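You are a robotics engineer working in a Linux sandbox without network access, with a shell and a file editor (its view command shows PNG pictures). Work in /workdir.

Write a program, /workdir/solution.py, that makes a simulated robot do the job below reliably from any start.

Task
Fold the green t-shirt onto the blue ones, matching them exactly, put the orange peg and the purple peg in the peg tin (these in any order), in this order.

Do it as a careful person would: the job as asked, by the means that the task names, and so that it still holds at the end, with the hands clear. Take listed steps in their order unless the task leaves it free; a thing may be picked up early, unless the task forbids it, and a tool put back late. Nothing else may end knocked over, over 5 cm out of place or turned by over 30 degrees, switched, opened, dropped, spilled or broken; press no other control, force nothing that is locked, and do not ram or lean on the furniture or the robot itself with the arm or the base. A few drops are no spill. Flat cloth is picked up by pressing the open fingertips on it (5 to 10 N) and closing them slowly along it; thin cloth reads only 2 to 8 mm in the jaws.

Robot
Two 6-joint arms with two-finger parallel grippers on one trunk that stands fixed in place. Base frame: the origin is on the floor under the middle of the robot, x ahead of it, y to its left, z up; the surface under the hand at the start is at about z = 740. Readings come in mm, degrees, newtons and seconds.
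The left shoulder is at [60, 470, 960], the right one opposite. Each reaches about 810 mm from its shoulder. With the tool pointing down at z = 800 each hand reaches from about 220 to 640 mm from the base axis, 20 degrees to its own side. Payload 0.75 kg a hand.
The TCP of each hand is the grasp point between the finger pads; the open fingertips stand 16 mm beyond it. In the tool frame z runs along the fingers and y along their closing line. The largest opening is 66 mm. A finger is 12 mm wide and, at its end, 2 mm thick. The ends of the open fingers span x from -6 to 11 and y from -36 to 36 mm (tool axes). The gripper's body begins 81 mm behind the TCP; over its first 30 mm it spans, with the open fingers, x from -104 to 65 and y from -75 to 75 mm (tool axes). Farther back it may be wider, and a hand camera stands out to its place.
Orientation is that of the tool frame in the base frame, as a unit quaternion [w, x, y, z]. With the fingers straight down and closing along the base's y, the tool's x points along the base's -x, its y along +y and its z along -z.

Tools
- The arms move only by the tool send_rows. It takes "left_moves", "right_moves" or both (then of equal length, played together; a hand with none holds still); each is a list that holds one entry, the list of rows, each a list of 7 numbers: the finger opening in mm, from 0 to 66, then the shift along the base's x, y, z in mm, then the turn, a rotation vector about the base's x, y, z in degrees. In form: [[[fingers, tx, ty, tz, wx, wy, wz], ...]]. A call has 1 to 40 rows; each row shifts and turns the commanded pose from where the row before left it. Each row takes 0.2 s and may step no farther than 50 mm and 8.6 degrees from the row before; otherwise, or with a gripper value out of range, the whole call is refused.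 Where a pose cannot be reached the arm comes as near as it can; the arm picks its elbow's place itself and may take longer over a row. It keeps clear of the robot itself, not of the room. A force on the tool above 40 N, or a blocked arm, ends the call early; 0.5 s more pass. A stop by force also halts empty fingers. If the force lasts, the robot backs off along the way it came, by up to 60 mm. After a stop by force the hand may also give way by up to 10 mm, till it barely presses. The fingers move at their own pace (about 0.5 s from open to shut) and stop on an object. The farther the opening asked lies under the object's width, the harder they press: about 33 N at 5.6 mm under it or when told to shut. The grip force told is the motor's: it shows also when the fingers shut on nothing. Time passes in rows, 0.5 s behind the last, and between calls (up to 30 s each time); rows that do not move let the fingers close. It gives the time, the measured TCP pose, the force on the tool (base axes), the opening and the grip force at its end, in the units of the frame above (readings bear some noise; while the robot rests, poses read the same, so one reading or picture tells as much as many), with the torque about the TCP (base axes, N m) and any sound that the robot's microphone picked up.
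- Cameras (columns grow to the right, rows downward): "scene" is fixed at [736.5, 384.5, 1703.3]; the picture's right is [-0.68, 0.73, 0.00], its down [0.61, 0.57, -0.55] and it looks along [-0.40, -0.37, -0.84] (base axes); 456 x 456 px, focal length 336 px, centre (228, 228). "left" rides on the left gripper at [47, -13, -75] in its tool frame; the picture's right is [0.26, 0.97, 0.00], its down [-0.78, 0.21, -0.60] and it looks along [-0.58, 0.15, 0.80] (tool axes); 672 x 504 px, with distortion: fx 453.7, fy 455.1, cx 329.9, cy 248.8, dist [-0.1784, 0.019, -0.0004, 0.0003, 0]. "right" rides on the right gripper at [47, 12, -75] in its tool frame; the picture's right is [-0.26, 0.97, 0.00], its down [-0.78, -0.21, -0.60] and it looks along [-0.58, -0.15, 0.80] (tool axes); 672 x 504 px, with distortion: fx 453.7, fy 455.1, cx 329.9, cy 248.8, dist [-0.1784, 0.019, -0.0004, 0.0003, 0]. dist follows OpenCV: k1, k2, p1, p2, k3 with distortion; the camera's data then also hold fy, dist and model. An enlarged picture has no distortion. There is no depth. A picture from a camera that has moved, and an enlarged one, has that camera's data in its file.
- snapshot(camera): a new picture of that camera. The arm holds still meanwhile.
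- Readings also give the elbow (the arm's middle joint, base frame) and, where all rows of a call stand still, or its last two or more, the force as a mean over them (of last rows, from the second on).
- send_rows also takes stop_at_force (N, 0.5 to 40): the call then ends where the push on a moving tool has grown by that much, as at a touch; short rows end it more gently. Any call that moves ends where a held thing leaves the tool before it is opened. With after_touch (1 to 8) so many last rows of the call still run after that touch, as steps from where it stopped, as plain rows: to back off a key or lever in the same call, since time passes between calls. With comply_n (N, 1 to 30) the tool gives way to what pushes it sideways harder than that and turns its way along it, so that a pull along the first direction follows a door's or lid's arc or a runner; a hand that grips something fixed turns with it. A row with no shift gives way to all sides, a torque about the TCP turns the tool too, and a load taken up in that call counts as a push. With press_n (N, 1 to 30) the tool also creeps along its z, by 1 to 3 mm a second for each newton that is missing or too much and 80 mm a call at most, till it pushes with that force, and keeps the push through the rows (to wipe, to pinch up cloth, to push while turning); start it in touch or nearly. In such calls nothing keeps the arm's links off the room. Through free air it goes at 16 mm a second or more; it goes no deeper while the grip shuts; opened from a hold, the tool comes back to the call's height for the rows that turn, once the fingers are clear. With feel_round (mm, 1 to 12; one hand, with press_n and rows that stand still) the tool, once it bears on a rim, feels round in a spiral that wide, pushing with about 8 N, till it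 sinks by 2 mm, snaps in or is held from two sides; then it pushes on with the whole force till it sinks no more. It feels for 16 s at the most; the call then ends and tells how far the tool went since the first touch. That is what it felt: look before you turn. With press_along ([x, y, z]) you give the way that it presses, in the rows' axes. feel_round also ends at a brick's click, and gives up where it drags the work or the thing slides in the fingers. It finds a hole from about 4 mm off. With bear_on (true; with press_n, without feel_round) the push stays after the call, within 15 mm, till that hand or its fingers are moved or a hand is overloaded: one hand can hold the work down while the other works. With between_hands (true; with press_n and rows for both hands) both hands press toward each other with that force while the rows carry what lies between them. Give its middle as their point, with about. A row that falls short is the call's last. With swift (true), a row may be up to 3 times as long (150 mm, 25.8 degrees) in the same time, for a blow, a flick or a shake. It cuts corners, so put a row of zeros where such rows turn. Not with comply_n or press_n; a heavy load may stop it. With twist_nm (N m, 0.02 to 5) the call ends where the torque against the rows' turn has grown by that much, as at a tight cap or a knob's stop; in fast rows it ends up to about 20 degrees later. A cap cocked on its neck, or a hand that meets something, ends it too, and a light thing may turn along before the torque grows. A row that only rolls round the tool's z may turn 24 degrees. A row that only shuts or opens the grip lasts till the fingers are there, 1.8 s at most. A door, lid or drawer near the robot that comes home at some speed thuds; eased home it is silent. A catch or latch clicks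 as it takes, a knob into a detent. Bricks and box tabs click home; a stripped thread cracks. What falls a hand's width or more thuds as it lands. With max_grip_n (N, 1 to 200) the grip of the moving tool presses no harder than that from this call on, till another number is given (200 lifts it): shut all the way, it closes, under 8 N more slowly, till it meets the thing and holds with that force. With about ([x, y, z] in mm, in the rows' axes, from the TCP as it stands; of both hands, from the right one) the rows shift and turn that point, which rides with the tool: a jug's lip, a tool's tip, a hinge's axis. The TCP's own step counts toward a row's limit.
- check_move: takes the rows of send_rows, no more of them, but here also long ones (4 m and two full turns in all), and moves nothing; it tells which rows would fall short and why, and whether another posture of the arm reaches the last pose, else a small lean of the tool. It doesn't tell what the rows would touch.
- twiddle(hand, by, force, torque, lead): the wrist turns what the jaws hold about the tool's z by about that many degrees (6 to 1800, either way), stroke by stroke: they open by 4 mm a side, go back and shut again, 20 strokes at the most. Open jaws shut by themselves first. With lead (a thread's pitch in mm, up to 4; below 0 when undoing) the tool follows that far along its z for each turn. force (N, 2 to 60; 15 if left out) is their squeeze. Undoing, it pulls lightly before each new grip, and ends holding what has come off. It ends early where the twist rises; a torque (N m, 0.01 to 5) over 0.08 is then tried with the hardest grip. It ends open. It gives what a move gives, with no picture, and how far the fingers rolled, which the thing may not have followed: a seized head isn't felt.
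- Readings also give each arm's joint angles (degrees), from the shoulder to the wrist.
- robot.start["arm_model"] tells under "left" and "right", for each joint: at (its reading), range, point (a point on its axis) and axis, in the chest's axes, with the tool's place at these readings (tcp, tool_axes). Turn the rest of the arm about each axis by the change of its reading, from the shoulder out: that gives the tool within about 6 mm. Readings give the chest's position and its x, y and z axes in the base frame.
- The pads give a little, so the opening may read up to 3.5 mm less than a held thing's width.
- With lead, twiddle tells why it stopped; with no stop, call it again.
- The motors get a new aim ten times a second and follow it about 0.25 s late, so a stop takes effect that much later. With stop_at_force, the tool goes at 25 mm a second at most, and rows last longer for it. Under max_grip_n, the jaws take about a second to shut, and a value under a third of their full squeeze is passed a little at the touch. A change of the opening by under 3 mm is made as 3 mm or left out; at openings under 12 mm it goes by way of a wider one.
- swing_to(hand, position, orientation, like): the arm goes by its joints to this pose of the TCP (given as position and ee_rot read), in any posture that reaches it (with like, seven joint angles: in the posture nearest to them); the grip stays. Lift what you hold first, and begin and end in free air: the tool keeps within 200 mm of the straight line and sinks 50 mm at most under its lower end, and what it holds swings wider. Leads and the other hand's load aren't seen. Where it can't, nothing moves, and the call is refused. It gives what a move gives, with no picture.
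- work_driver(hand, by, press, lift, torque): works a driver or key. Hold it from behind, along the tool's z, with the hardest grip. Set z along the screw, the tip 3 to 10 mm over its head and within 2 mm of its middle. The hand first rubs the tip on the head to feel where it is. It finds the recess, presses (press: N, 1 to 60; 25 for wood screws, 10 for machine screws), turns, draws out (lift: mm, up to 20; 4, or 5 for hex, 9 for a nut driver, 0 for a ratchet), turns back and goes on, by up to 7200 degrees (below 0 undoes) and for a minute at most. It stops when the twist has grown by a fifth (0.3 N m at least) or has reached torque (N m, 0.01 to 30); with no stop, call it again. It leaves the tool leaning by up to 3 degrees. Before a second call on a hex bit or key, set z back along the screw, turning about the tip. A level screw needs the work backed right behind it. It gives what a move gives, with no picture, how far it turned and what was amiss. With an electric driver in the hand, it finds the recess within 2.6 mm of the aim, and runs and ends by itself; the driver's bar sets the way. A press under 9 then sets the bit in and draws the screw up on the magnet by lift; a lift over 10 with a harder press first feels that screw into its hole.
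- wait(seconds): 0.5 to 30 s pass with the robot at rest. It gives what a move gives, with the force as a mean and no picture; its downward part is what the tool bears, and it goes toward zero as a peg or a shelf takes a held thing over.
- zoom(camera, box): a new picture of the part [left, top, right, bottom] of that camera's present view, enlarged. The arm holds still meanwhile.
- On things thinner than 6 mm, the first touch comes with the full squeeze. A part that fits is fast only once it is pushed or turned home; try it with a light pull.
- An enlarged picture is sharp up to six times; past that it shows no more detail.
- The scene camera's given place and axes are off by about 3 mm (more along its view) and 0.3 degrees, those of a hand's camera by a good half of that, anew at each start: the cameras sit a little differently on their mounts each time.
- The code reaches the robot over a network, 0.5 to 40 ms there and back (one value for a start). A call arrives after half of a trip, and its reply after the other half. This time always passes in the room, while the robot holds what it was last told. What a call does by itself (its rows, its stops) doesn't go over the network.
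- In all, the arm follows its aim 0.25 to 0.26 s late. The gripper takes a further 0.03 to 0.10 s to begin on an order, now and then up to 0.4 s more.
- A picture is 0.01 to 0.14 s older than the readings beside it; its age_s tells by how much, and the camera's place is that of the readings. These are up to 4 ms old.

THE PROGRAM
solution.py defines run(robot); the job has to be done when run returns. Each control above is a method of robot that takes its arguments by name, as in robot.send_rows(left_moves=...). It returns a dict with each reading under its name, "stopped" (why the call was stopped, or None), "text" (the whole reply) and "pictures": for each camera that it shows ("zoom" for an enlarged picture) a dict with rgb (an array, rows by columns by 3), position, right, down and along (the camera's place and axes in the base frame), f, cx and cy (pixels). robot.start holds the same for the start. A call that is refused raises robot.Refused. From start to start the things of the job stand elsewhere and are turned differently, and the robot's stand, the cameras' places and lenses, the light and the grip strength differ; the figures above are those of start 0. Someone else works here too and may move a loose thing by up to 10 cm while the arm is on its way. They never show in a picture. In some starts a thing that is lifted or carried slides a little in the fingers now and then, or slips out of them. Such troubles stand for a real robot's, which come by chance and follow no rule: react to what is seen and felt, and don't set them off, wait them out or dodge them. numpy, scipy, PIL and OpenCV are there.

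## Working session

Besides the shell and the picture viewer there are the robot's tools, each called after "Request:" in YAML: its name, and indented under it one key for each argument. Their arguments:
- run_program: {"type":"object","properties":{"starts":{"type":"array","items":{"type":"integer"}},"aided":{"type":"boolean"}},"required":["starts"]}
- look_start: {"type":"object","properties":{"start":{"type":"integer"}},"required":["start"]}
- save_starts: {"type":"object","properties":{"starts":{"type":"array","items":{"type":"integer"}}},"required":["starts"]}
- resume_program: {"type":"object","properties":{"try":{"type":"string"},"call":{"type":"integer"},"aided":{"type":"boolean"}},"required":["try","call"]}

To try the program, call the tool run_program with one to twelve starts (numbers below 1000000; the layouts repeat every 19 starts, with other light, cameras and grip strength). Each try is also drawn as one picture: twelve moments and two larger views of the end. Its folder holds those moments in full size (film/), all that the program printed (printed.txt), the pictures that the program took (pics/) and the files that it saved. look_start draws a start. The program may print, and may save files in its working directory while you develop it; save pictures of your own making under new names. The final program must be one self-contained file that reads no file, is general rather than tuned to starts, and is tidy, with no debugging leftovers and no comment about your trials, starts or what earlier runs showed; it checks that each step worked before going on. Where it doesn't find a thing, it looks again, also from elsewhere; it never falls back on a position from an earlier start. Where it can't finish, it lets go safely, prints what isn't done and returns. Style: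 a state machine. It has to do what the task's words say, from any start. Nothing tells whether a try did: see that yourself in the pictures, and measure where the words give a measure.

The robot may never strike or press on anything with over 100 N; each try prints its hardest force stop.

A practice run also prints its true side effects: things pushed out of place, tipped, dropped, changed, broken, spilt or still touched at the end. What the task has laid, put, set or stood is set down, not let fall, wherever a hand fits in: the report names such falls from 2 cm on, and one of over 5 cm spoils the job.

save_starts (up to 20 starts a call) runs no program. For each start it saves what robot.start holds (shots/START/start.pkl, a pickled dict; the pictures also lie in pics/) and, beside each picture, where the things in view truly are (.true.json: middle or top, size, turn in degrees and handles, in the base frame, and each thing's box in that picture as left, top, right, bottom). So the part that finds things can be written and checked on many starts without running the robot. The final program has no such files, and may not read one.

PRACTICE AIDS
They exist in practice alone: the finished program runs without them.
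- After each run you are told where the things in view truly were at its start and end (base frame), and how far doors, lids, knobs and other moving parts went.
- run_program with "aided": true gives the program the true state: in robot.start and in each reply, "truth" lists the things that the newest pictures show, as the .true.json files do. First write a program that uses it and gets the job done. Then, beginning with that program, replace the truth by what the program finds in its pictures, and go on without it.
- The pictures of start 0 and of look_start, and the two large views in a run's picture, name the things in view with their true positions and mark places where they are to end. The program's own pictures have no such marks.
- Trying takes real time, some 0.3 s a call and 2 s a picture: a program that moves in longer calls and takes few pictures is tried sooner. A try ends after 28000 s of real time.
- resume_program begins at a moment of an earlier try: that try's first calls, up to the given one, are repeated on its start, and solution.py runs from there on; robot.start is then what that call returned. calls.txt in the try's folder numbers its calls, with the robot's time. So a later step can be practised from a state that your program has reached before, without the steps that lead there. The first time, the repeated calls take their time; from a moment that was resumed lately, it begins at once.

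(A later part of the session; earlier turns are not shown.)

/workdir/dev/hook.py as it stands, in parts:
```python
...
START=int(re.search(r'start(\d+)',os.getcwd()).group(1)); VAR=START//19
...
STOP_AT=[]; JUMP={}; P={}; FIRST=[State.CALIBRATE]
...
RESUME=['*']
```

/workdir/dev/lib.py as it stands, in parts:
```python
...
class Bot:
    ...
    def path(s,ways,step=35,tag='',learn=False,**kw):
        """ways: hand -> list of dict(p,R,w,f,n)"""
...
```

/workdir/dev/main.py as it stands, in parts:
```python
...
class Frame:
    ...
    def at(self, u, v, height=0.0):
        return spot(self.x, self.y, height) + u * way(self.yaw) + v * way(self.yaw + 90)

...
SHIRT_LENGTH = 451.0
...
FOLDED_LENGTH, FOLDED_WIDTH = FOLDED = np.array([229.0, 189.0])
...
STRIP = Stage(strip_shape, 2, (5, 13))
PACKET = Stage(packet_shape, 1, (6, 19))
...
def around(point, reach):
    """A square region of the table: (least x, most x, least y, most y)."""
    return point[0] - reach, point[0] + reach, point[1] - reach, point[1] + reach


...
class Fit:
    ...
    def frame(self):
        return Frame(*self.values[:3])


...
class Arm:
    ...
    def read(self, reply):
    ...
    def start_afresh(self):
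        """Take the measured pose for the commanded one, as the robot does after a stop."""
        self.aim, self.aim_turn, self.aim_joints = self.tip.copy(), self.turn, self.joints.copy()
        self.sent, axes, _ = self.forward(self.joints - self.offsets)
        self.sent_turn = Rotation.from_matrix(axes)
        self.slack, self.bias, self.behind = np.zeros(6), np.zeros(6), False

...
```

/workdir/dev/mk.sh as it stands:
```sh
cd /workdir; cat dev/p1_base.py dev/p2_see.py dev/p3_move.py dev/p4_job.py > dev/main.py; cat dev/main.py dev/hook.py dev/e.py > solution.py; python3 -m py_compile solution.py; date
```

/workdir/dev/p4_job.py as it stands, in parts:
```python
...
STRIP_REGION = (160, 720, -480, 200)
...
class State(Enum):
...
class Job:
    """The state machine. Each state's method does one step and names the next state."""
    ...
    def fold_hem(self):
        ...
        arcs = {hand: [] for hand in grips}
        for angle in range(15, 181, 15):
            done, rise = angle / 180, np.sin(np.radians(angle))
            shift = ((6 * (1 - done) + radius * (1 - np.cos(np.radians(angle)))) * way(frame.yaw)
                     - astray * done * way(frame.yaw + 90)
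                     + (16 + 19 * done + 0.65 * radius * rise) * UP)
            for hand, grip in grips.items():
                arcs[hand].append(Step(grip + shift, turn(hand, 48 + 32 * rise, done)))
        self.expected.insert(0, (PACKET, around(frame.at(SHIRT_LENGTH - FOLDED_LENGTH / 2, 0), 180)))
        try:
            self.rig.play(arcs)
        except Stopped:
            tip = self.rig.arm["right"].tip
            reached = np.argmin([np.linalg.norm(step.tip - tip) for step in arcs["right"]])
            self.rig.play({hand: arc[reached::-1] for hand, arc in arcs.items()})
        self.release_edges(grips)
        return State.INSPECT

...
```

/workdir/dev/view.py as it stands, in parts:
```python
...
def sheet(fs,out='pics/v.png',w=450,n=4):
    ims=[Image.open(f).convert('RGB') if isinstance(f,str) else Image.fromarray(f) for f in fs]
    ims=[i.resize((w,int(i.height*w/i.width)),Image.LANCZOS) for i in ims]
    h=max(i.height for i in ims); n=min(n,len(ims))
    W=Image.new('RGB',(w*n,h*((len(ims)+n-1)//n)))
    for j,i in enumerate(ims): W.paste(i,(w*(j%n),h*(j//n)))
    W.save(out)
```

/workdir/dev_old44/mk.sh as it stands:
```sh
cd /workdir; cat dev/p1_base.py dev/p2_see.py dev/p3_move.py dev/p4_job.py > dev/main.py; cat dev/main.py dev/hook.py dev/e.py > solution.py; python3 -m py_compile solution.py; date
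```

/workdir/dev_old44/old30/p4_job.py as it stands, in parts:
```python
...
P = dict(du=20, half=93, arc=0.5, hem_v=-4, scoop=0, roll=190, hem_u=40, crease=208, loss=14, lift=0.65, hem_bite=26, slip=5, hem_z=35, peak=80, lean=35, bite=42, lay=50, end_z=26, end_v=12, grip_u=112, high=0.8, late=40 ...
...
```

```bash
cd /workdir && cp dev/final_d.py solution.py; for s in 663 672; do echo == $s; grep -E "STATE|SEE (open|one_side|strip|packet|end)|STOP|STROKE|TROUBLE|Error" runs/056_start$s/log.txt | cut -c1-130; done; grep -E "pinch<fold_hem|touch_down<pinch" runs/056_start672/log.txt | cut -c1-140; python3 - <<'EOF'
import sys,glob; sys.path.insert(0,'/workdir/dev')
from view import sheet
fs=[]
for s in (663,672):
    T=sorted(glob.glob(f'/workdir/runs/056_start{s}/top_*.png'))
    fs+=[[f for f in T if k in f][i] for k,i in (('strip',0),('strip',-1),('extent',-1),('end',-1))]
sheet(fs,'/workdir/pics/v.png',w=420,n=4)
EOF
```

```text
== 663
   0.0 STATE CALIBRATE call 0
   2.6 SEE open (250,-55,-3.1) [] share 1.00  | true c [480, -72] hem [240, -226, 742] [258, 107, 742] neck [683, -82, 742] top 75
  24.4 STATE INSPECT call 20
  27.0 SEE open (247,-61,-3.2) [] share 1.00  | true c [480, -72] hem [240, -226, 742] [258, 107, 742] neck [683, -82, 742] top 75
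  27.0 STATE CLEAR_PEGS call 22
  31.8 STATE CENTRE_SHIRT call 27
  42.2 STATE INSPECT call 32
  45.4 SEE open (217,9,-3.4) [] share 1.00  | true c [450, -3] hem [217, -158, 742] [227, 175, 742] neck [651, -14, 742] top 750
  45.4 STATE CLEAR_PEGS call 34
  48.2 STATE CENTRE_SHIRT call 38
  48.2 STATE FOLD_RIGHT call 38
  63.0 STATE INSPECT call 46
  66.1 SEE one_side (219,8,-3.9) [74. 92.] share 0.98  | true c [456, 29] hem [233, -50, 759] [233, 173, 742] neck [652, -20, 742]
  66.1 STATE FOLD_LEFT call 48
  82.0 STATE INSPECT call 56
  85.5 SEE strip (218,11,-4.7) [72. 90.] share 1.00 reach 72 78 | true c [455, -7] hem [236, -51, 758] [241, 68, 759] neck [647, -
  85.5 STATE TUCK_CORNER call 58
  85.5 STATE FOLD_HEM call 58
 119.1 STATE INSPECT call 74
 126.5 SEE packet (547,-17,-4.5) [87.] share 1.00  | true c [534, -14] hem [610, -87, 766] [623, 34, 769] neck [646, -26, 742] top
 126.5 STATE BRING_ALONGSIDE call 76
 143.4 STATE INSPECT call 83
 145.5 SEE packet (367,-320,-4.6) [91.] share 0.93  | true c [354, -312] hem [431, -385, 765] [443, -267, 768] neck [466, -324, 74
 145.5 STATE BRING_ALONGSIDE call 85
 166.4 SEE packet (364,-313,-7.1) [88.] share 1.00  | true c [354, -312] hem [431, -385, 765] [443, -267, 768] neck [466, -324, 74
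 166.4 STATE STACK call 92
 190.1 STATE CHECK_STACK call 102
 196.8 SEE end [-115.  -85.  102.   98.] size [218. 183.] frame (342,-510,-2.8) | true c [331, -499] hem [426, -443, 787] [404, -5
 196.8 STROKE L(0,-26) fold -115 want -109
 196.8 STATE SMOOTH_STACK call 104
 206.2 STATE CHECK_STACK call 111
 210.0 SEE end [-118.  -92.  104.   89.] size [222. 182.] frame (342,-510,-2.8) | true c [330, -507] hem [426, -444, 787] [406, -5
 210.0 STROKE none fold -118 want -111
 210.0 TROUBLE dev stop ['putting the orange peg in the tin', 'putting the purple peg in the tin']
== 672
   0.0 STATE CALIBRATE call 0
   3.2 SEE open (202,-8,-0.6) [] share 1.00  | true c [435, -7] hem [203, -172, 742] [205, 161, 742] neck [638, -8, 742] top 748
  25.3 STATE INSPECT call 20
  28.1 SEE open (205,-7,-0.6) [] share 1.00  | true c [435, -7] hem [203, -172, 742] [205, 161, 742] neck [638, -8, 742] top 748
  28.1 STATE CLEAR_PEGS call 22
  32.3 STATE CENTRE_SHIRT call 27
  32.3 STATE FOLD_RIGHT call 27
  47.0 STATE INSPECT call 35
  50.0 SEE one_side (208,-12,-0.5) [75. 97.] share 1.00  | true c [442, 23] hem [224, -64, 749] [209, 153, 742] neck [639, -14, 74
  50.0 STATE FOLD_LEFT call 37
  66.0 STATE INSPECT call 45
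  70.1 SEE strip (208,-9,0.1) [70. 97.] share 0.98 reach 71 77 | true c [445, -6] hem [226, -62, 748] [223, 48, 746] neck [637, -1
  70.1 STATE TUCK_CORNER call 47
  70.1 STATE FOLD_HEM call 47
 101.7 STATE INSPECT call 63
 109.1 SEE packet (541,-14,1.7) [98.] share 0.98  | true c [527, -7] hem [618, -68, 761] [617, 33, 758] neck [636, -12, 742] top 7
 109.1 STATE BRING_ALONGSIDE call 65
 124.1 STATE INSPECT call 72
 126.2 SEE packet (310,-188,1.3) [99.] share 0.91  | true c [297, -176] hem [388, -237, 760] [387, -137, 758] neck [405, -182, 742
 126.2 STATE BRING_ALONGSIDE call 74
 137.7 SEE packet (307,-176,-2.1) [91.] share 0.98  | true c [297, -176] hem [388, -237, 760] [387, -137, 758] neck [405, -182, 74
 137.7 STATE STACK call 80
 165.9 STATE CHECK_STACK call 90
 173.1 SEE end [-106.  -97.  124.   99.] size [230. 196.] frame (302,-387,4.0) | true c [303, -379] hem [399, -324, 788] [393, -43
 173.1 STROKE L(0,-22) fold -106 want -104
 173.1 STATE SMOOTH_STACK call 92
 182.2 STATE CHECK_STACK call 99
 185.9 SEE end [-107. -105.  124.   96.] size [231. 200.] frame (302,-387,4.0) | true c [302, -383] hem [399, -325, 788] [393, -43
 185.9 STROKE none fold -107 want -104
 185.9 TROUBLE dev stop ['putting the orange peg in the tin', 'putting the purple peg in the tin']
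  36.7   touch_down<pinch r tip=[ 534. -258.  745.] e=[-4. -0. -2.] Fz=1 w=42.1 
  38.2   touch_down<pinch r tip=[ 536. -257.  741.] e=[-2.  1.  6.] Fz=10 w=41.9 press 
  56.3   touch_down<pinch l tip=[540. 234. 743.] e=[-3.  2. -4.] Fz=2 w=41.4 
  57.8   touch_down<pinch l tip=[542. 233. 739.] e=[-1.  1.  5.] Fz=8 w=41.4 press 
  73.6   pinch<fold_hem r tip=[249. -77. 780.] e=[-3.  1. -3.] Fz=2 w=47.1 
  74.9   touch_down<pinch r tip=[255. -68. 751.] e=[3. 4. 1.] Fz=1 w=47.1 
  76.4   touch_down<pinch r tip=[255. -67. 744.] e=[3. 6. 6.] Fz=14 w=48.1 press 
  78.1   pinch<fold_hem r tip=[253. -43. 744.] e=[6. 6. 4.] Fz=9 w=8.3 press 
  84.9   pinch<fold_hem l tip=[249.  61. 780.] e=[-3.  1. -3.] Fz=2 w=46.9 
  86.2   touch_down<pinch l tip=[255.  52. 753.] e=[ 3. -5.  4.] Fz=2 w=46.9 
  87.8   touch_down<pinch l tip=[255.  51. 741.] e=[ 3. -5.  3.] Fz=9 w=47.4 press 
  89.5   pinch<fold_hem l tip=[254.  28. 741.] e=[ 7. -5.  4.] Fz=9 w=6.7 press 
 147.0   touch_down<pinch r tip=[326. -92. 766.] e=[4. 6. 0.] Fz=2 w=65.5 
 148.5   touch_down<pinch r tip=[326. -92. 759.] e=[4. 6. 4.] Fz=10 w=63.9 press 
```

View /workdir/pics/v.png

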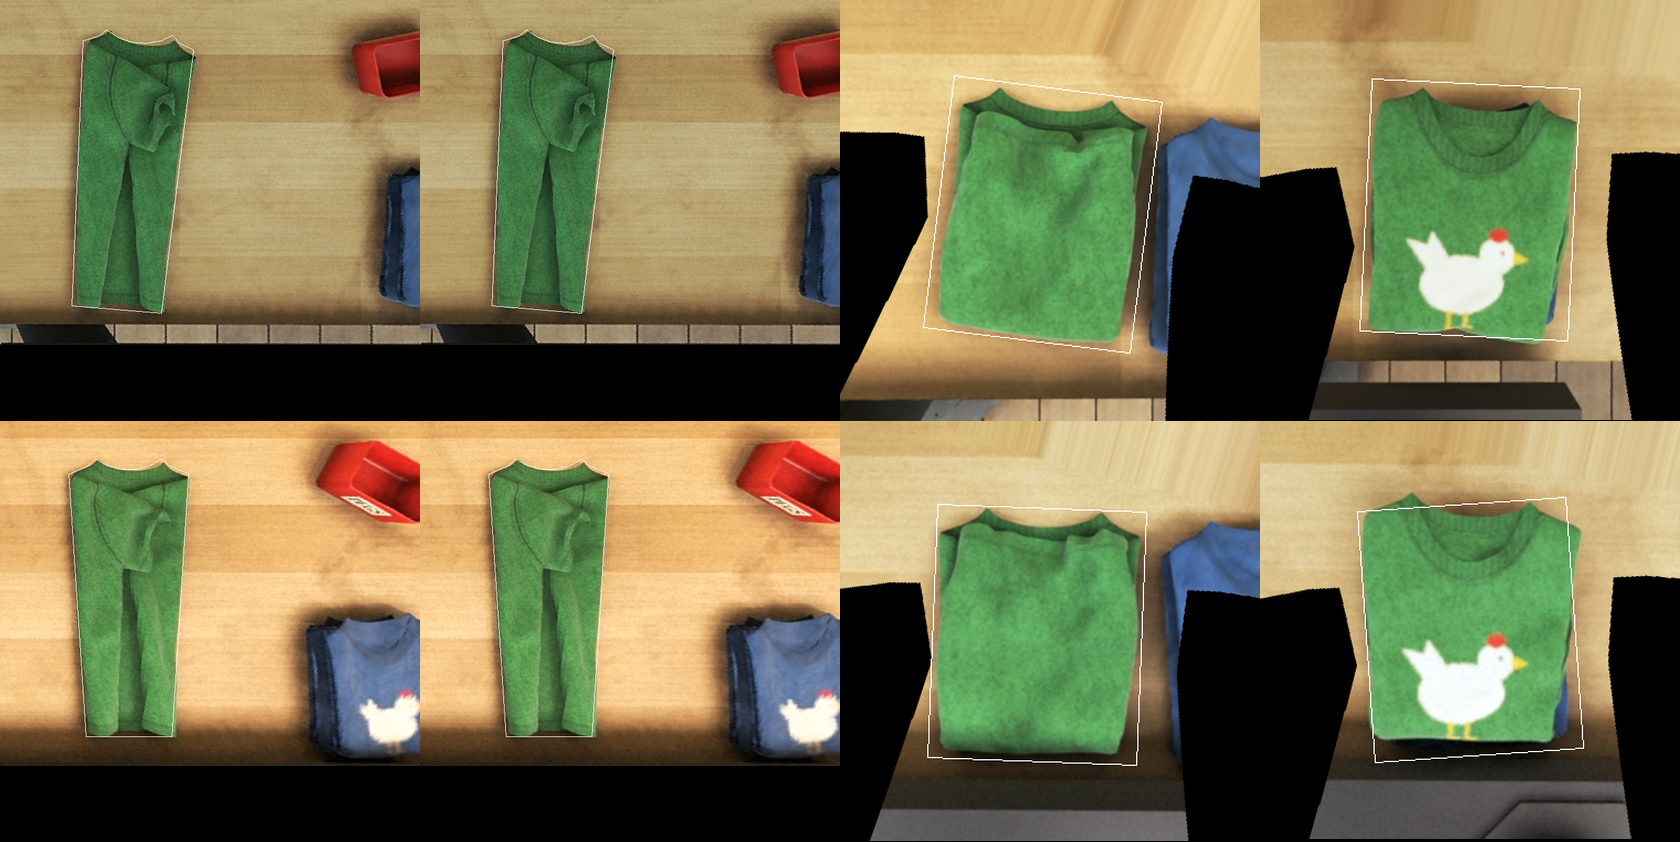

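```bash
cd /workdir && python3 - <<'EOF'
p='/workdir/dev/p4_job.py'; s=open(p).read()
a='''        self.expected.insert(0, (PACKET, around(frame.at(SHIRT_LENGTH - FOLDED_LENGTH / 2, 0), 180)))
'''
assert a in s
s=s.replace(a,'''        packet = frame.at(SHIRT_LENGTH - FOLDED_LENGTH / 2, 0)
        self.expected = [(PACKET, around(packet, 180)), (STRIP, STRIP_REGION)]
''')
open(p,'w').write(s)
EOF
cat > dev/e.py <<'EOF'
def setup():
    STOP_AT.append('FETCH_PEG'); RESUME[0]='056'; P['FROM']='INSPECT'
    r0=Job.run
    def r(s,state):
        for a in s.rig.arm.values():
            a.read(s.rig.robot.start); a.start_afresh(); a.opening=float(np.clip(a.width,0,66))
        if START==672:
            s.visits[State.FOLD_HEM]=1; s.expected=[(PACKET,around((541,-8),180)),(STRIP,STRIP_REGION)]
        r0(s,state)
    Job.run=r
EOF
sh dev/mk.sh; awk 'length>100' dev/main.py
```

```text
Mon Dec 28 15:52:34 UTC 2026
```

Request:
resume_program:
  try: "055_start663"
  call: 57
  aided: true

```text
start 663: the program ran to its end; ended at 232 s after 68 calls; force stops 0; side effects: none; picture: runs/057_start663/film.png
truly, at the start (base frame, mm): green t-shirt middle [480.0, -72.0, 742.0], its own corners (two of the hem, then the upper outer ends) [[240.0, -226.0, 742.0], [258.0, 107.0, 742.0], [604.0, 173.0, 743.0], [582.0, -329.0, 743.0]], the middle of its top edge [683.0, -82.0, 742.0], 100% lying open; orange peg middle [267.0, 279.0, 748.0], turned 96.0 degrees; wash tin top [620.0, -440.0, 744.0], turned -79.0 degrees; purple peg middle [433.0, 344.0, 748.0], turned 36.0 degrees
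truly, at the end (base frame, mm): green t-shirt middle [338.0, -510.0, 796.0], its own corners (two of the hem, then the upper outer ends) [[455.0, -472.0, 788.0], [399.0, -560.0, 799.0], [384.0, -463.0, 797.0], [358.0, -552.0, 796.0]], the middle of its top edge [441.0, -528.0, 788.0], 25% lying open; orange peg middle [267.0, 279.0, 748.0], turned 96.0 degrees; wash tin top [620.0, -440.0, 744.0], turned -79.0 degrees; purple peg middle [433.0, 344.0, 748.0], turned 36.0 degrees; folded blue t-shirt middle [342.0, -512.0, 771.0], turned -93.0 degrees; folded blue t-shirt middle [341.0, -511.0, 750.0], turned -96.0 degrees
```

Request:
resume_program:
  try: "055_start672"
  call: 55
  aided: true

```text
start 672: the program ran to its end; ended at 200 s after 58 calls; force stops 1, the hardest at 40 N; side effects: none; picture: runs/058_start672/film.png
truly, at the start (base frame, mm): green t-shirt middle [435.0, -7.0, 742.0], its own corners (two of the hem, then the upper outer ends) [[203.0, -172.0, 742.0], [205.0, 161.0, 742.0], [551.0, 244.0, 743.0], [549.0, -260.0, 743.0]], the middle of its top edge [638.0, -8.0, 742.0], 100% lying open; orange peg middle [250.0, 306.0, 748.0], turned -179.0 degrees; wash tin top [619.0, -385.0, 744.0], turned -119.0 degrees; purple peg middle [396.0, 241.0, 748.0], turned -29.0 degrees; folded blue t-shirt middle [299.0, -388.0, 771.0], turned -86.0 degrees; folded blue t-shirt middle [300.0, -382.0, 750.0], turned -89.0 degrees
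truly, at the end (base frame, mm): green t-shirt middle [298.0, -393.0, 795.0], its own corners (two of the hem, then the upper outer ends) [[394.0, -322.0, 787.0], [393.0, -450.0, 787.0], [334.0, -340.0, 787.0], [318.0, -431.0, 790.0]], the middle of its top edge [395.0, -393.0, 788.0], 27% lying open; wash tin top [619.0, -385.0, 744.0], turned -119.0 degrees; purple peg middle [396.0, 241.0, 748.0], turned -29.0 degrees; folded blue t-shirt middle [299.0, -388.0, 771.0], turned -86.0 degrees; folded blue t-shirt middle [300.0, -382.0, 750.0], turned -89.0 degrees
```

```bash
cd /workdir; for d in 057_start663 058_start672; do echo == $d; grep -E "STATE|SEE (open|one_side|strip|packet|end|edge)|STOP|STROKE|TROUBLE|Error|pinch<fold_hem|touch_down<pinch" runs/$d/log.txt | cut -c1-150; done; python3 - <<'EOF'
import sys,glob; sys.path.insert(0,'/workdir/dev')
from view import sheet
fs=[]
for d in ('057_start663','058_start672'):
    T=sorted(glob.glob(f'/workdir/runs/{d}/top_*.png'))
    fs+=[[f for f in T if k in f][i] for k,i in (('strip',0),('strip',-1),('extent',-1),('end',-1))]
sheet(fs,'/workdir/pics/v.png',w=420,n=4)
EOF
```

```text
== 057_start663
  84.2 STATE INSPECT call 0
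  85.2 SEE strip (223,14,-3.4) [87. 94.] share 0.82 reach 115 81 | true c [458, 4] hem [236, -52, 753] [257, 108, 748] neck [648, -12, 742] top 769
  85.2 SEE one_side None
  85.2 STATE TUCK_CORNER call 3
  90.4 SEE edge [-0. -3.  0.]
  91.7   touch_down<pinch l tip=[285. 117. 747.] e=[ 1.  1. -0.] Fz=3 w=41.6 
  93.2   touch_down<pinch l tip=[285. 116. 746.] e=[ 2. -1.  3.] Fz=10 w=41.3 press 
  99.9 STATE INSPECT call 11
 103.2 SEE strip (221,1,-1.0) [72. 98.] share 0.93 reach 70 69 | true c [457, 0] hem [236, -51, 752] [254, 9, 747] neck [648, -12, 742] top 779
 103.2 STATE TUCK_CORNER call 13
 103.2 STATE FOLD_HEM call 13
 107.7   pinch<fold_hem r tip=[261. -74. 781.] e=[-4. -3. -1.] Fz=2 w=46.8 
 107.7 SEE edge [ 0. 10.  0.]
 109.0   touch_down<pinch r tip=[270. -56. 752.] e=[5. 5. 3.] Fz=3 w=46.8 
 110.5   touch_down<pinch r tip=[271. -53. 747.] e=[6. 8. 5.] Fz=12 w=46.8 press 
 112.3   pinch<fold_hem r tip=[268. -33. 749.] e=[7. 6. 4.] Fz=8 w=7.5 press 
 118.5   pinch<fold_hem l tip=[264.  76. 778.] e=[-3.  4. -5.] Fz=0 w=46.5 
 118.5 SEE edge [-0. -4.  0.]
 119.8   touch_down<pinch l tip=[269.  65. 751.] e=[ 2. -4.  1.] Fz=2 w=46.5 
 121.3   touch_down<pinch l tip=[269.  65. 746.] e=[ 2. -4.  7.] Fz=15 w=47.3 press 
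 123.1   pinch<fold_hem l tip=[268.  40. 747.] e=[ 6. -6.  3.] Fz=8 w=3.5 press 
 140.3 STATE INSPECT call 29
 147.7 SEE packet (552,-5,-1.1) [90.] share 1.00  | true c [539, -2] hem [638, -63, 763] [612, 26, 750] neck [648, -14, 742] top 788
 147.7 STATE BRING_ALONGSIDE call 31
 164.9 STATE INSPECT call 38
 167.1 SEE packet (369,-311,-2.8) [91.] share 0.98  | true c [356, -306] hem [454, -366, 760] [430, -282, 750] neck [464, -323, 742] top 786
 167.1 STATE BRING_ALONGSIDE call 40
 188.1 SEE packet (365,-306,-8.0) [91.] share 0.97  | true c [356, -306] hem [454, -366, 760] [430, -282, 750] neck [464, -323, 742] top 786
 188.1 STATE STACK call 47
 195.9 SEE edge [-1. -6.  0.]
 197.5   touch_down<pinch r tip=[ 384. -243.  763.] e=[-2. -4. -3.] Fz=2 w=66.0 
 199.0   touch_down<pinch r tip=[ 384. -243.  762.] e=[-2. -3.  3.] Fz=10 w=64.7 press 
 211.8 STATE CHECK_STACK call 57
 218.4 SEE end [-110.  -88.  118.  106.] size [227. 194.] frame (342,-510,-2.6) | true c [338, -497] hem [452, -462, 788] [401, -544, 801] neck [442, 
 218.4 STROKE L(0,-40) fold -110 want -114
 218.4 STATE SMOOTH_STACK call 59
 228.5 STATE CHECK_STACK call 66
 232.3 SEE end [-110. -105.  120.   97.] size [230. 202.] frame (342,-510,-2.6) | true c [338, -510] hem [455, -472, 788] [399, -560, 799] neck [441, 
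 232.3 STROKE none fold -110 want -115
 232.3 TROUBLE dev stop ['putting the orange peg in the tin', 'putting the purple peg in the tin']
== 058_start672
  84.0 STATE INSPECT call 0
  85.0 SEE packet None
  86.8 SEE strip (210,-24,2.7) [70. 94.] share 0.92 reach 68 83 | true c [444, -10] hem [236, -85, 747] [222, 32, 755] neck [638, -8, 742] top 770
  86.8 STATE TUCK_CORNER call 4
  86.8 STATE FOLD_HEM call 4
  90.1   pinch<fold_hem r tip=[255. -92. 780.] e=[-3. -4. -3.] Fz=2 w=53.6 
  90.1 SEE edge [-0.  7.  0.]
  91.5   touch_down<pinch r tip=[262. -76. 752.] e=[5. 4. 1.] Fz=2 w=53.6 
  93.0   touch_down<pinch r tip=[263. -76. 744.] e=[5. 5. 7.] Fz=16 w=54.3 press 
  94.7   pinch<fold_hem r tip=[257. -52. 743.] e=[6. 3. 2.] Fz=7 w=8.1 press 
 101.5   pinch<fold_hem l tip=[249.  47. 780.] e=[-3.  3. -3.] Fz=2 w=53.6 
 101.5 SEE edge [ 0. -8.  0.]
 102.8   touch_down<pinch l tip=[258.  29. 755.] e=[ 6. -6.  5.] Fz=2 w=53.6 
 104.3   touch_down<pinch l tip=[258.  29. 742.] e=[ 6. -6.  3.] Fz=8 w=53.8 press 
 106.1   pinch<fold_hem l tip=[255.   2. 740.] e=[ 7. -7.  4.] Fz=8 w=8.5 press 
 118.5 STATE INSPECT call 20
 126.7 SEE packet (543,-18,2.1) [100.] share 0.94  | true c [531, -10] hem [622, -70, 762] [626, 40, 762] neck [633, -10, 742] top 783
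 126.7 STATE BRING_ALONGSIDE call 22
 141.5 STATE INSPECT call 29
 143.6 SEE packet (303,-191,2.8) [100.] share 0.93  | true c [292, -180] hem [383, -240, 762] [388, -134, 762] neck [394, -183, 742] top 783
 143.6 STATE BRING_ALONGSIDE call 31
 155.4 SEE packet (304,-182,-0.0) [95.] share 0.96  | true c [292, -180] hem [383, -240, 762] [388, -134, 762] neck [394, -183, 742] top 783
 155.4 STATE STACK call 37
 163.2 SEE edge [ 0.  2. -0.]
 164.7   touch_down<pinch r tip=[ 318. -101.  767.] e=[2. 0. 2.] Fz=0 w=66.0 
 166.2   touch_down<pinch r tip=[ 318. -100.  760.] e=[2. 1. 4.] Fz=10 w=64.4 press 
 179.2 STATE CHECK_STACK call 47
 186.8 SEE end [-108. -100.  114.   95.] size [222. 195.] frame (303,-387,4.0) | true c [299, -386] hem [394, -321, 787] [393, -443, 786] neck [397, -
 186.8 STROKE L(0,-21) fold -108 want -104
 186.8 STATE SMOOTH_STACK call 49
 196.2 STATE CHECK_STACK call 56
 199.9 SEE end [-110. -110.  111.   93.] size [221. 203.] frame (303,-387,4.0) | true c [298, -393] hem [394, -322, 787] [393, -450, 787] neck [395, -
 199.9 STROKE none fold -110 want -104
 199.9 TROUBLE dev stop ['putting the orange peg in the tin', 'putting the purple peg in the tin']
```

View /workdir/pics/v.png

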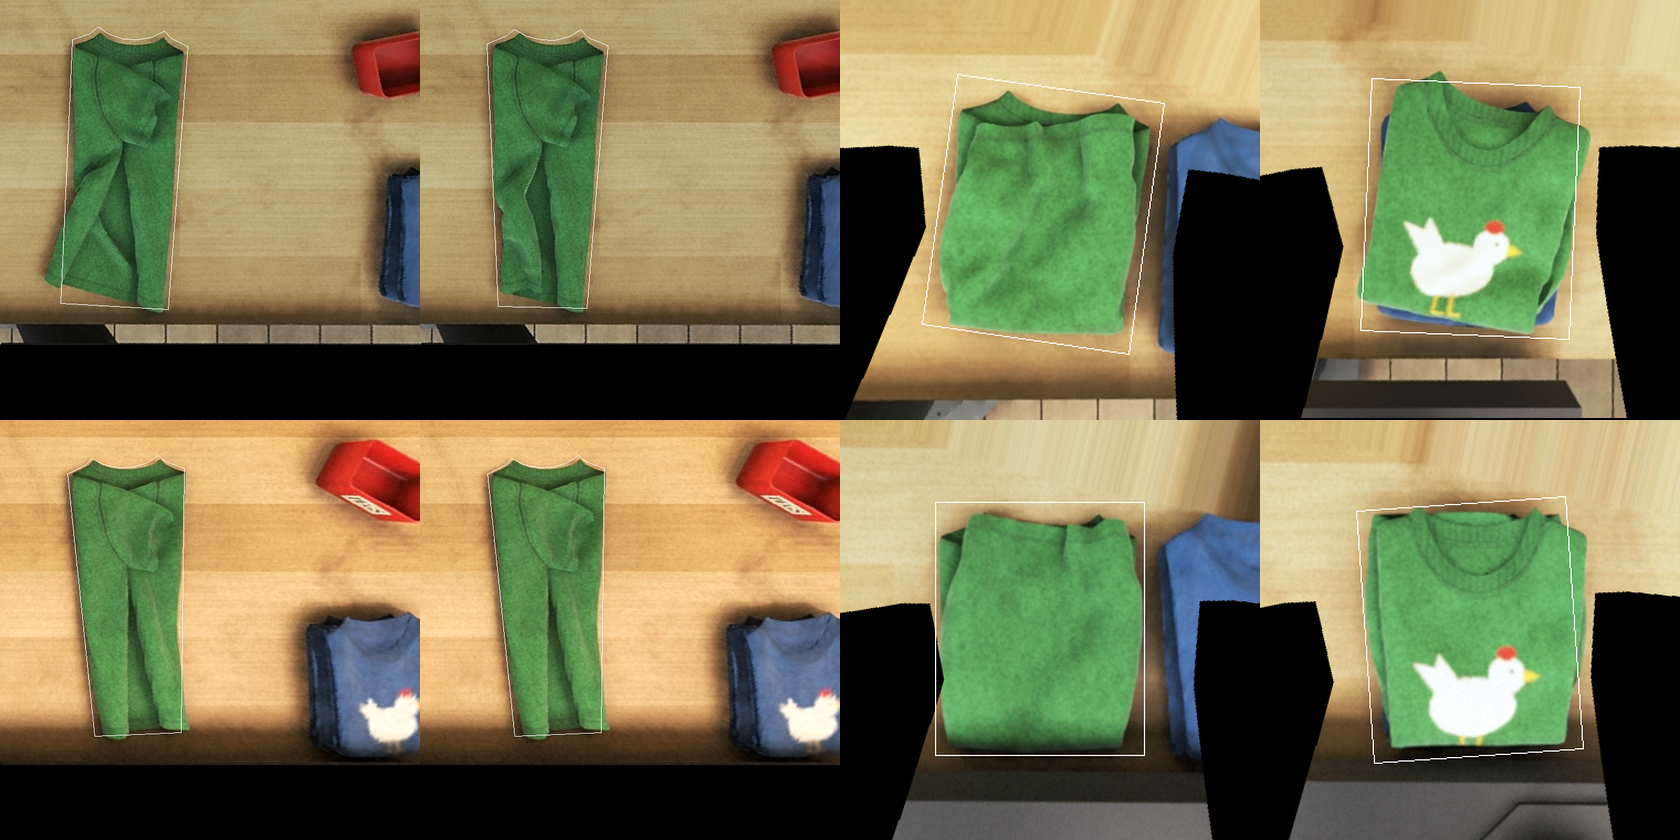

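```bash
cd /workdir && printf 'def setup():\n    pass\n' > dev/e.py && sh dev/mk.sh && cp dev/main.py solution.py && cp dev/main.py dev/final_f.py && diff dev/final_d.py solution.py; awk 'length>100' solution.py; grep -c "dev hooks" solution.py
```

```text
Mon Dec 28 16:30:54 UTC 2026
258a259,262
>     def within(self, outline):
>         corners = np.int32(outline - self.corner)[:, ::-1].copy()
>         return cv2.fillPoly(np.zeros(self.hue.shape, np.uint8), [corners], 1) > 0
> 
439c443
<     """The shirt, taken to be at this stage, or None if too little of it shows."""
---
>     """The shirt, taken to be at this stage. None if too little shows or it cannot be so."""
452c456,461
<     return Shirt(stage, fit.frame, fit.values[3:], fit.share, points) if fit.hold > 40 else None
---
>     widths = fit.values[3:]
>     if fit.hold < 40 or np.any((widths < 45) | (widths > 140)):
>         return None
>     green, within = view.all_patches("green", 1500), view.within(outline(*fit.values))
>     overlap = (green & within).sum() / (green | (within & view.colour["wood"])).sum()
>     return Shirt(stage, fit.frame, widths, fit.share, points) if overlap > 0.72 else None
825c834
< HEM_CREASE = 212.0   # u about which the hem half turns
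---
> HEM_CREASE = 208.0   # u about which the hem half turns
993c1002
<         if self.shirt.share < 0.55 or np.any(self.shirt.widths > 140):
---
>         if self.shirt.share < 0.55:
1152,1153c1161
<         self.expected = [(PACKET, around(frame.at(SHIRT_LENGTH - FOLDED_LENGTH / 2, 0), 180)),
<                          (STRIP, STRIP_REGION)]
---
>         self.expected = [(STRIP, STRIP_REGION)]
1185a1194,1195
>         packet = frame.at(SHIRT_LENGTH - FOLDED_LENGTH / 2, 0)
>         self.expected = [(PACKET, around(packet, 180)), (STRIP, STRIP_REGION)]
0
```

Request:
run_program:
  starts: [675,676,677,678,679,680,681,682,683,684,685,686]

```text
start 675: the program ran to its end; ended at 354 s after 190 calls; force stops 0; side effects: none; picture: runs/059_start675/film.png
truly, at the start (base frame, mm): green t-shirt middle [440.0, -49.0, 742.0], its own corners (two of the hem, then the upper outer ends) [[204.0, -209.0, 742.0], [214.0, 124.0, 742.0], [562.0, 199.0, 743.0], [547.0, -305.0, 743.0]], the middle of its top edge [643.0, -55.0, 742.0], 100% lying open; orange peg middle [319.0, 309.0, 748.0], turned 98.0 degrees; wash tin top [670.0, -386.0, 744.0], turned -96.0 degrees; purple peg middle [525.0, 334.0, 748.0], turned -103.0 degrees; folded blue t-shirt middle [346.0, -473.0, 771.0], turned -88.0 degrees; folded blue t-shirt middle [345.0, -470.0, 750.0], turned -91.0 degrees; peg tin middle [670.0, -386.0, 762.0], turned -96.0 degrees
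truly, at the end (base frame, mm): green t-shirt middle [334.0, -480.0, 795.0], its own corners (two of the hem, then the upper outer ends) [[422.0, -418.0, 788.0], [413.0, -543.0, 787.0], [370.0, -418.0, 795.0], [368.0, -493.0, 790.0]], the middle of its top edge [440.0, -470.0, 784.0], 25% lying open; orange peg middle [691.0, -389.0, 752.0], turned -95.0 degrees; wash tin top [660.0, -384.0, 744.0], turned -94.0 degrees; purple peg middle [652.0, -384.0, 752.0], turned 86.0 degrees; folded blue t-shirt middle [346.0, -473.0, 771.0], turned -88.0 degrees; folded blue t-shirt middle [345.0, -470.0, 750.0], turned -91.0 degrees; peg tin middle [660.0, -384.0, 762.0], turned -94.0 degrees

start 676: the program ran to its end; ended at 396 s after 234 calls; force stops 0; side effects: none; picture: runs/059_start676/film.png
truly, at the start (base frame, mm): green t-shirt middle [463.0, -70.0, 742.0], its own corners (two of the hem, then the upper outer ends) [[232.0, -237.0, 742.0], [232.0, 96.0, 742.0], [578.0, 182.0, 743.0], [578.0, -322.0, 743.0]], the middle of its top edge [666.0, -70.0, 742.0], 100% lying open; orange peg middle [402.0, 181.0, 748.0], turned -123.0 degrees; wash tin top [607.0, -446.0, 744.0], turned -70.0 degrees; purple peg middle [568.0, 286.0, 748.0], turned 64.0 degrees; folded blue t-shirt middle [346.0, -487.0, 771.0], turned -88.0 degrees; folded blue t-shirt middle [345.0, -483.0, 750.0], turned -91.0 degrees; peg tin middle [607.0, -446.0, 762.0], turned -70.0 degrees
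truly, at the end (base frame, mm): green t-shirt middle [336.0, -481.0, 795.0], its own corners (two of the hem, then the upper outer ends) [[422.0, -417.0, 787.0], [414.0, -530.0, 787.0], [377.0, -412.0, 798.0], [371.0, -519.0, 795.0]], the middle of its top edge [445.0, -488.0, 783.0], 26% lying open; orange peg middle [624.0, -437.0, 752.0], turned 114.0 degrees; wash tin top [605.0, -446.0, 744.0], turned -70.0 degrees; purple peg middle [595.0, -447.0, 752.0], turned 111.0 degrees; folded blue t-shirt middle [346.0, -487.0, 771.0], turned -88.0 degrees; folded blue t-shirt middle [345.0, -483.0, 750.0], turned -91.0 degrees; peg tin middle [605.0, -446.0, 762.0], turned -70.0 degrees

start 677: the program ran to its end; ended at 400 s after 234 calls; force stops 0; side effects: none; picture: runs/059_start677/film.png
truly, at the start (base frame, mm): green t-shirt middle [413.0, -20.0, 742.0], its own corners (two of the hem, then the upper outer ends) [[182.0, -187.0, 742.0], [182.0, 146.0, 742.0], [528.0, 232.0, 743.0], [528.0, -272.0, 743.0]], the middle of its top edge [616.0, -20.0, 742.0], 100% lying open; orange peg middle [284.0, 188.0, 748.0], turned 148.0 degrees; wash tin top [559.0, -361.0, 744.0], turned -90.0 degrees; purple peg middle [538.0, 329.0, 748.0], turned 50.0 degrees; folded blue t-shirt middle [295.0, -390.0, 771.0], turned -89.0 degrees; peg tin middle [559.0, -361.0, 762.0], turned -90.0 degrees
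truly, at the end (base frame, mm): green t-shirt middle [297.0, -386.0, 796.0], its own corners (two of the hem, then the upper outer ends) [[399.0, -332.0, 787.0], [386.0, -442.0, 787.0], [333.0, -323.0, 797.0], [314.0, -400.0, 791.0]], the middle of its top edge [397.0, -398.0, 790.0], 23% lying open; orange peg middle [576.0, -365.0, 752.0], turned -92.0 degrees; wash tin top [560.0, -361.0, 744.0], turned -90.0 degrees; purple peg middle [549.0, -362.0, 752.0], turned -89.0 degrees; folded blue t-shirt middle [295.0, -390.0, 771.0], turned -89.0 degrees; peg tin middle [560.0, -361.0, 762.0], turned -90.0 degrees

start 678: the program ran to its end; ended at 425 s after 237 calls; force stops 0; side effects: none; picture: runs/059_start678/film.png
truly, at the start (base frame, mm): green t-shirt middle [485.0, -169.0, 742.0], its own corners (two of the hem, then the upper outer ends) [[250.0, -330.0, 742.0], [257.0, 2.0, 742.0], [606.0, 80.0, 743.0], [594.0, -424.0, 743.0]], the middle of its top edge [688.0, -174.0, 742.0], 100% lying open; orange peg middle [401.0, 99.0, 748.0], turned 128.0 degrees; wash tin top [652.0, -477.0, 744.0], turned -83.0 degrees; purple peg middle [359.0, 218.0, 748.0], turned -62.0 degrees; folded blue t-shirt middle [358.0, -564.0, 771.0], turned -89.0 degrees
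truly, at the end (base frame, mm): green t-shirt middle [348.0, -566.0, 795.0], its own corners (two of the hem, then the upper outer ends) [[455.0, -521.0, 788.0], [420.0, -637.0, 789.0], [397.0, -508.0, 794.0], [382.0, -590.0, 793.0]], the middle of its top edge [455.0, -571.0, 789.0], 26% lying open; orange peg middle [640.0, -485.0, 752.0], turned -83.0 degrees; wash tin top [650.0, -477.0, 744.0], turned -83.0 degrees; purple peg middle [666.0, -477.0, 752.0], turned 97.0 degrees; folded blue t-shirt middle [358.0, -565.0, 771.0], turned -89.0 degrees; folded blue t-shirt middle [356.0, -561.0, 750.0], turned -91.0 degrees

start 679: the program ran to its end; ended at 360 s after 202 calls; force stops 0; side effects: none; picture: runs/059_start679/film.png
truly, at the start (base frame, mm): green t-shirt middle [443.0, -56.0, 742.0], its own corners (two of the hem, then the upper outer ends) [[195.0, -197.0, 742.0], [230.0, 134.0, 742.0], [584.0, 183.0, 743.0], [531.0, -319.0, 743.0]], the middle of its top edge [645.0, -77.0, 742.0], 100% lying open; orange peg middle [288.0, 283.0, 748.0], turned 65.0 degrees; wash tin top [522.0, -514.0, 744.0], turned -69.0 degrees; purple peg middle [469.0, 214.0, 748.0], turned -121.0 degrees; peg tin middle [522.0, -514.0, 762.0], turned -69.0 degrees; folded blue t-shirt middle [305.0, -519.0, 771.0], turned -84.0 degrees; folded blue t-shirt middle [305.0, -512.0, 750.0], turned -87.0 degrees
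truly, at the end (base frame, mm): green t-shirt middle [303.0, -518.0, 794.0], its own corners (two of the hem, then the upper outer ends) [[397.0, -443.0, 788.0], [381.0, -578.0, 787.0], [338.0, -463.0, 797.0], [332.0, -529.0, 793.0]], the middle of its top edge [410.0, -512.0, 784.0], 28% lying open; orange peg middle [526.0, -506.0, 752.0], turned -70.0 degrees; wash tin top [522.0, -514.0, 744.0], turned -69.0 degrees; purple peg middle [512.0, -520.0, 752.0], turned 112.0 degrees; peg tin middle [522.0, -514.0, 762.0], turned -69.0 degrees; folded blue t-shirt middle [305.0, -519.0, 771.0], turned -84.0 degrees; folded blue t-shirt middle [305.0, -512.0, 750.0], turned -87.0 degrees

start 680: the program ran to its end; ended at 353 s after 203 calls; force stops 0; side effects: none; picture: runs/059_start680/film.png
truly, at the start (base frame, mm): green t-shirt middle [413.0, -120.0, 742.0], its own corners (two of the hem, then the upper outer ends) [[181.0, -287.0, 742.0], [182.0, 46.0, 742.0], [528.0, 132.0, 743.0], [528.0, -373.0, 743.0]], the middle of its top edge [616.0, -120.0, 742.0], 100% lying open; orange peg middle [354.0, 138.0, 748.0], turned -2.0 degrees; wash tin top [532.0, -481.0, 744.0], turned -78.0 degrees; purple peg middle [423.0, 241.0, 748.0], turned -148.0 degrees; folded blue t-shirt middle [295.0, -513.0, 771.0], turned -93.0 degrees; folded blue t-shirt middle [293.0, -513.0, 750.0], turned -96.0 degrees
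truly, at the end (base frame, mm): green t-shirt middle [293.0, -502.0, 795.0], its own corners (two of the hem, then the upper outer ends) [[399.0, -461.0, 788.0], [366.0, -569.0, 787.0], [334.0, -450.0, 793.0], [316.0, -519.0, 790.0]], the middle of its top edge [399.0, -498.0, 790.0], 25% lying open; orange peg middle [541.0, -478.0, 752.0], turned -77.0 degrees; wash tin top [532.0, -481.0, 744.0], turned -78.0 degrees; purple peg middle [522.0, -478.0, 752.0], turned 101.0 degrees; folded blue t-shirt middle [295.0, -513.0, 771.0], turned -93.0 degrees; folded blue t-shirt middle [293.0, -513.0, 750.0], turned -96.0 degrees; peg tin middle [532.0, -481.0, 762.0], turned -78.0 degrees

start 681: the program ran to its end; ended at 350 s after 203 calls; force stops 0; side effects: none; picture: runs/059_start681/film.png
truly, at the start (base frame, mm): green t-shirt middle [440.0, -44.0, 742.0], its own corners (two of the hem, then the upper outer ends) [[215.0, -219.0, 742.0], [203.0, 113.0, 742.0], [541.0, 207.0, 758.0], [563.0, -291.0, 744.0]], the middle of its top edge [643.0, -36.0, 742.0], 100% lying open; orange peg middle [369.0, 350.0, 748.0], turned 124.0 degrees; wash tin top [580.0, -418.0, 744.0], turned -72.0 degrees; purple peg middle [504.0, 226.0, 748.0], turned 160.0 degrees; folded blue t-shirt middle [310.0, -431.0, 771.0], turned -86.0 degrees; folded blue t-shirt middle [310.0, -426.0, 750.0], turned -88.0 degrees; peg tin middle [580.0, -418.0, 762.0], turned -72.0 degrees
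truly, at the end (base frame, mm): green t-shirt middle [309.0, -434.0, 796.0], its own corners (two of the hem, then the upper outer ends) [[404.0, -371.0, 788.0], [405.0, -468.0, 786.0], [337.0, -371.0, 800.0], [334.0, -512.0, 799.0]], the middle of its top edge [412.0, -435.0, 794.0], 25% lying open; orange peg middle [594.0, -414.0, 752.0], turned -77.0 degrees; wash tin top [578.0, -420.0, 744.0], turned -74.0 degrees; purple peg middle [568.0, -423.0, 752.0], turned 104.0 degrees; peg tin middle [578.0, -420.0, 762.0], turned -74.0 degrees; folded blue t-shirt middle [309.0, -431.0, 771.0], turned -86.0 degrees; folded blue t-shirt middle [310.0, -426.0, 750.0], turned -88.0 degrees; potted basil middle [797.0, -760.0, 822.0], turned -90.0 degrees

start 682: the program ran to its end; ended at 328 s after 183 calls; force stops 0; side effects: none; picture: runs/059_start682/film.png
truly, at the start (base frame, mm): green t-shirt middle [480.0, -72.0, 742.0], its own corners (two of the hem, then the upper outer ends) [[240.0, -226.0, 742.0], [258.0, 107.0, 742.0], [604.0, 173.0, 743.0], [582.0, -329.0, 743.0]], the middle of its top edge [683.0, -82.0, 742.0], 100% lying open; orange peg middle [267.0, 279.0, 748.0], turned 96.0 degrees; wash tin top [620.0, -440.0, 744.0], turned -79.0 degrees; purple peg middle [433.0, 344.0, 748.0], turned 36.0 degrees
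truly, at the end (base frame, mm): green t-shirt middle [330.0, -506.0, 796.0], its own corners (two of the hem, then the upper outer ends) [[427.0, -447.0, 787.0], [406.0, -570.0, 790.0], [356.0, -453.0, 796.0], [367.0, -539.0, 795.0]], the middle of its top edge [437.0, -518.0, 783.0], 25% lying open; orange peg middle [635.0, -439.0, 752.0], turned -85.0 degrees; wash tin top [615.0, -442.0, 744.0], turned -81.0 degrees; purple peg middle [603.0, -440.0, 752.0], turned -83.0 degrees; peg tin middle [615.0, -442.0, 762.0], turned -81.0 degrees; folded blue t-shirt middle [342.0, -512.0, 771.0], turned -93.0 degrees; folded blue t-shirt middle [341.0, -511.0, 750.0], turned -96.0 degrees

start 683: the program ran to its end; ended at 383 s after 225 calls; force stops 0; side effects: none; picture: runs/059_start683/film.png
truly, at the start (base frame, mm): green t-shirt middle [413.0, -70.0, 742.0], its own corners (two of the hem, then the upper outer ends) [[182.0, -237.0, 742.0], [182.0, 96.0, 742.0], [528.0, 182.0, 743.0], [528.0, -322.0, 743.0]], the middle of its top edge [616.0, -70.0, 742.0], 100% lying open; orange peg middle [290.0, 143.0, 748.0], turned -10.0 degrees; wash tin top [564.0, -460.0, 744.0], turned -86.0 degrees; purple peg middle [454.0, 206.0, 748.0], turned 23.0 degrees; peg tin middle [564.0, -460.0, 762.0], turned -86.0 degrees; folded blue t-shirt middle [300.0, -484.0, 771.0], turned -90.0 degrees; folded blue t-shirt middle [283.0, -481.0, 750.0], turned -92.0 degrees
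truly, at the end (base frame, mm): green t-shirt middle [297.0, -489.0, 795.0], its own corners (two of the hem, then the upper outer ends) [[401.0, -432.0, 788.0], [362.0, -559.0, 791.0], [330.0, -414.0, 796.0], [320.0, -523.0, 790.0]], the middle of its top edge [403.0, -501.0, 788.0], 25% lying open; orange peg middle [571.0, -463.0, 752.0], turned -91.0 degrees; wash tin top [564.0, -460.0, 744.0], turned -86.0 degrees; purple peg middle [545.0, -460.0, 752.0], turned -90.0 degrees; peg tin middle [564.0, -460.0, 762.0], turned -86.0 degrees; folded blue t-shirt middle [300.0, -484.0, 771.0], turned -90.0 degrees; folded blue t-shirt middle [283.0, -481.0, 750.0], turned -92.0 degrees; potted basil middle [797.0, -760.0, 822.0], turned -90.0 degrees

start 684: the program ran to its end; ended at 371 s after 201 calls; force stops 0; side effects: none; picture: runs/059_start684/film.png
truly, at the start (base frame, mm): green t-shirt middle [413.0, -20.0, 742.0], its own corners (two of the hem, then the upper outer ends) [[182.0, -187.0, 742.0], [182.0, 146.0, 742.0], [528.0, 232.0, 743.0], [528.0, -272.0, 743.0]], the middle of its top edge [616.0, -20.0, 742.0], 100% lying open; orange peg middle [314.0, 396.0, 748.0], turned 149.0 degrees; wash tin top [575.0, -424.0, 744.0], turned -77.0 degrees; purple peg middle [386.0, 224.0, 748.0], turned -138.0 degrees; folded blue t-shirt middle [295.0, -439.0, 771.0], turned -93.0 degrees; folded blue t-shirt middle [293.0, -439.0, 750.0], turned -96.0 degrees; peg tin middle [575.0, -424.0, 762.0], turned -77.0 degrees
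truly, at the end (base frame, mm): green t-shirt middle [293.0, -443.0, 794.0], its own corners (two of the hem, then the upper outer ends) [[390.0, -394.0, 787.0], [380.0, -508.0, 788.0], [336.0, -398.0, 787.0], [319.0, -471.0, 791.0]], the middle of its top edge [397.0, -456.0, 789.0], 26% lying open; orange peg middle [555.0, -427.0, 752.0], turned -85.0 degrees; wash tin top [566.0, -426.0, 744.0], turned -79.0 degrees; purple peg middle [592.0, -428.0, 752.0], turned 94.0 degrees; folded blue t-shirt middle [295.0, -439.0, 771.0], turned -93.0 degrees; folded blue t-shirt middle [293.0, -439.0, 750.0], turned -96.0 degrees; peg tin middle [566.0, -426.0, 762.0], turned -79.0 degrees

start 685: the program ran to its end; ended at 351 s after 203 calls; force stops 0; side effects: none; picture: runs/059_start685/film.png
truly, at the start (base frame, mm): green t-shirt middle [424.0, -20.0, 742.0], its own corners (two of the hem, then the upper outer ends) [[193.0, -187.0, 742.0], [193.0, 146.0, 742.0], [539.0, 232.0, 743.0], [538.0, -272.0, 743.0]], the middle of its top edge [627.0, -20.0, 742.0], 100% lying open; orange peg middle [334.0, 308.0, 748.0], turned -90.0 degrees; wash tin top [569.0, -369.0, 744.0], turned -101.0 degrees; purple peg middle [605.0, 288.0, 748.0], turned -101.0 degrees; folded blue t-shirt middle [307.0, -436.0, 771.0], turned -89.0 degrees
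truly, at the end (base frame, mm): green t-shirt middle [302.0, -423.0, 796.0], its own corners (two of the hem, then the upper outer ends) [[404.0, -360.0, 787.0], [380.0, -492.0, 794.0], [343.0, -369.0, 796.0], [322.0, -449.0, 791.0]], the middle of its top edge [405.0, -429.0, 790.0], 24% lying open; orange peg middle [585.0, -373.0, 752.0], turned 76.0 degrees; wash tin top [568.0, -369.0, 744.0], turned -101.0 degrees; purple peg middle [558.0, -366.0, 752.0], turned 76.0 degrees; peg tin middle [568.0, -369.0, 762.0], turned -101.0 degrees; folded blue t-shirt middle [307.0, -436.0, 771.0], turned -89.0 degrees; folded blue t-shirt middle [305.0, -433.0, 750.0], turned -91.0 degrees

start 686: the program ran to its end; ended at 340 s after 195 calls; force stops 0; side effects: none; picture: runs/059_start686/film.png
truly, at the start (base frame, mm): green t-shirt middle [413.0, -20.0, 742.0], its own corners (two of the hem, then the upper outer ends) [[182.0, -187.0, 742.0], [182.0, 146.0, 742.0], [528.0, 232.0, 743.0], [528.0, -272.0, 743.0]], the middle of its top edge [616.0, -20.0, 742.0], 100% lying open; orange peg middle [287.0, 395.0, 748.0], turned 141.0 degrees; wash tin top [592.0, -334.0, 744.0], turned -86.0 degrees; purple peg middle [367.0, 300.0, 748.0], turned -8.0 degrees; folded blue t-shirt middle [295.0, -421.0, 771.0], turned -92.0 degrees
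truly, at the end (base frame, mm): green t-shirt middle [295.0, -409.0, 797.0], its own corners (two of the hem, then the upper outer ends) [[394.0, -360.0, 787.0], [381.0, -476.0, 787.0], [326.0, -365.0, 797.0], [321.0, -440.0, 795.0]], the middle of its top edge [396.0, -420.0, 791.0], 24% lying open; orange peg middle [578.0, -344.0, 752.0], turned -86.0 degrees; wash tin top [587.0, -333.0, 744.0], turned -85.0 degrees; purple peg middle [614.0, -334.0, 752.0], turned -82.0 degrees; peg tin middle [587.0, -333.0, 762.0], turned -85.0 degrees; folded blue t-shirt middle [295.0, -422.0, 771.0], turned -92.0 degrees; folded blue t-shirt middle [294.0, -421.0, 750.0], turned -95.0 degrees; potted basil middle [797.0, -710.0, 822.0], turned -90.0 degrees
```

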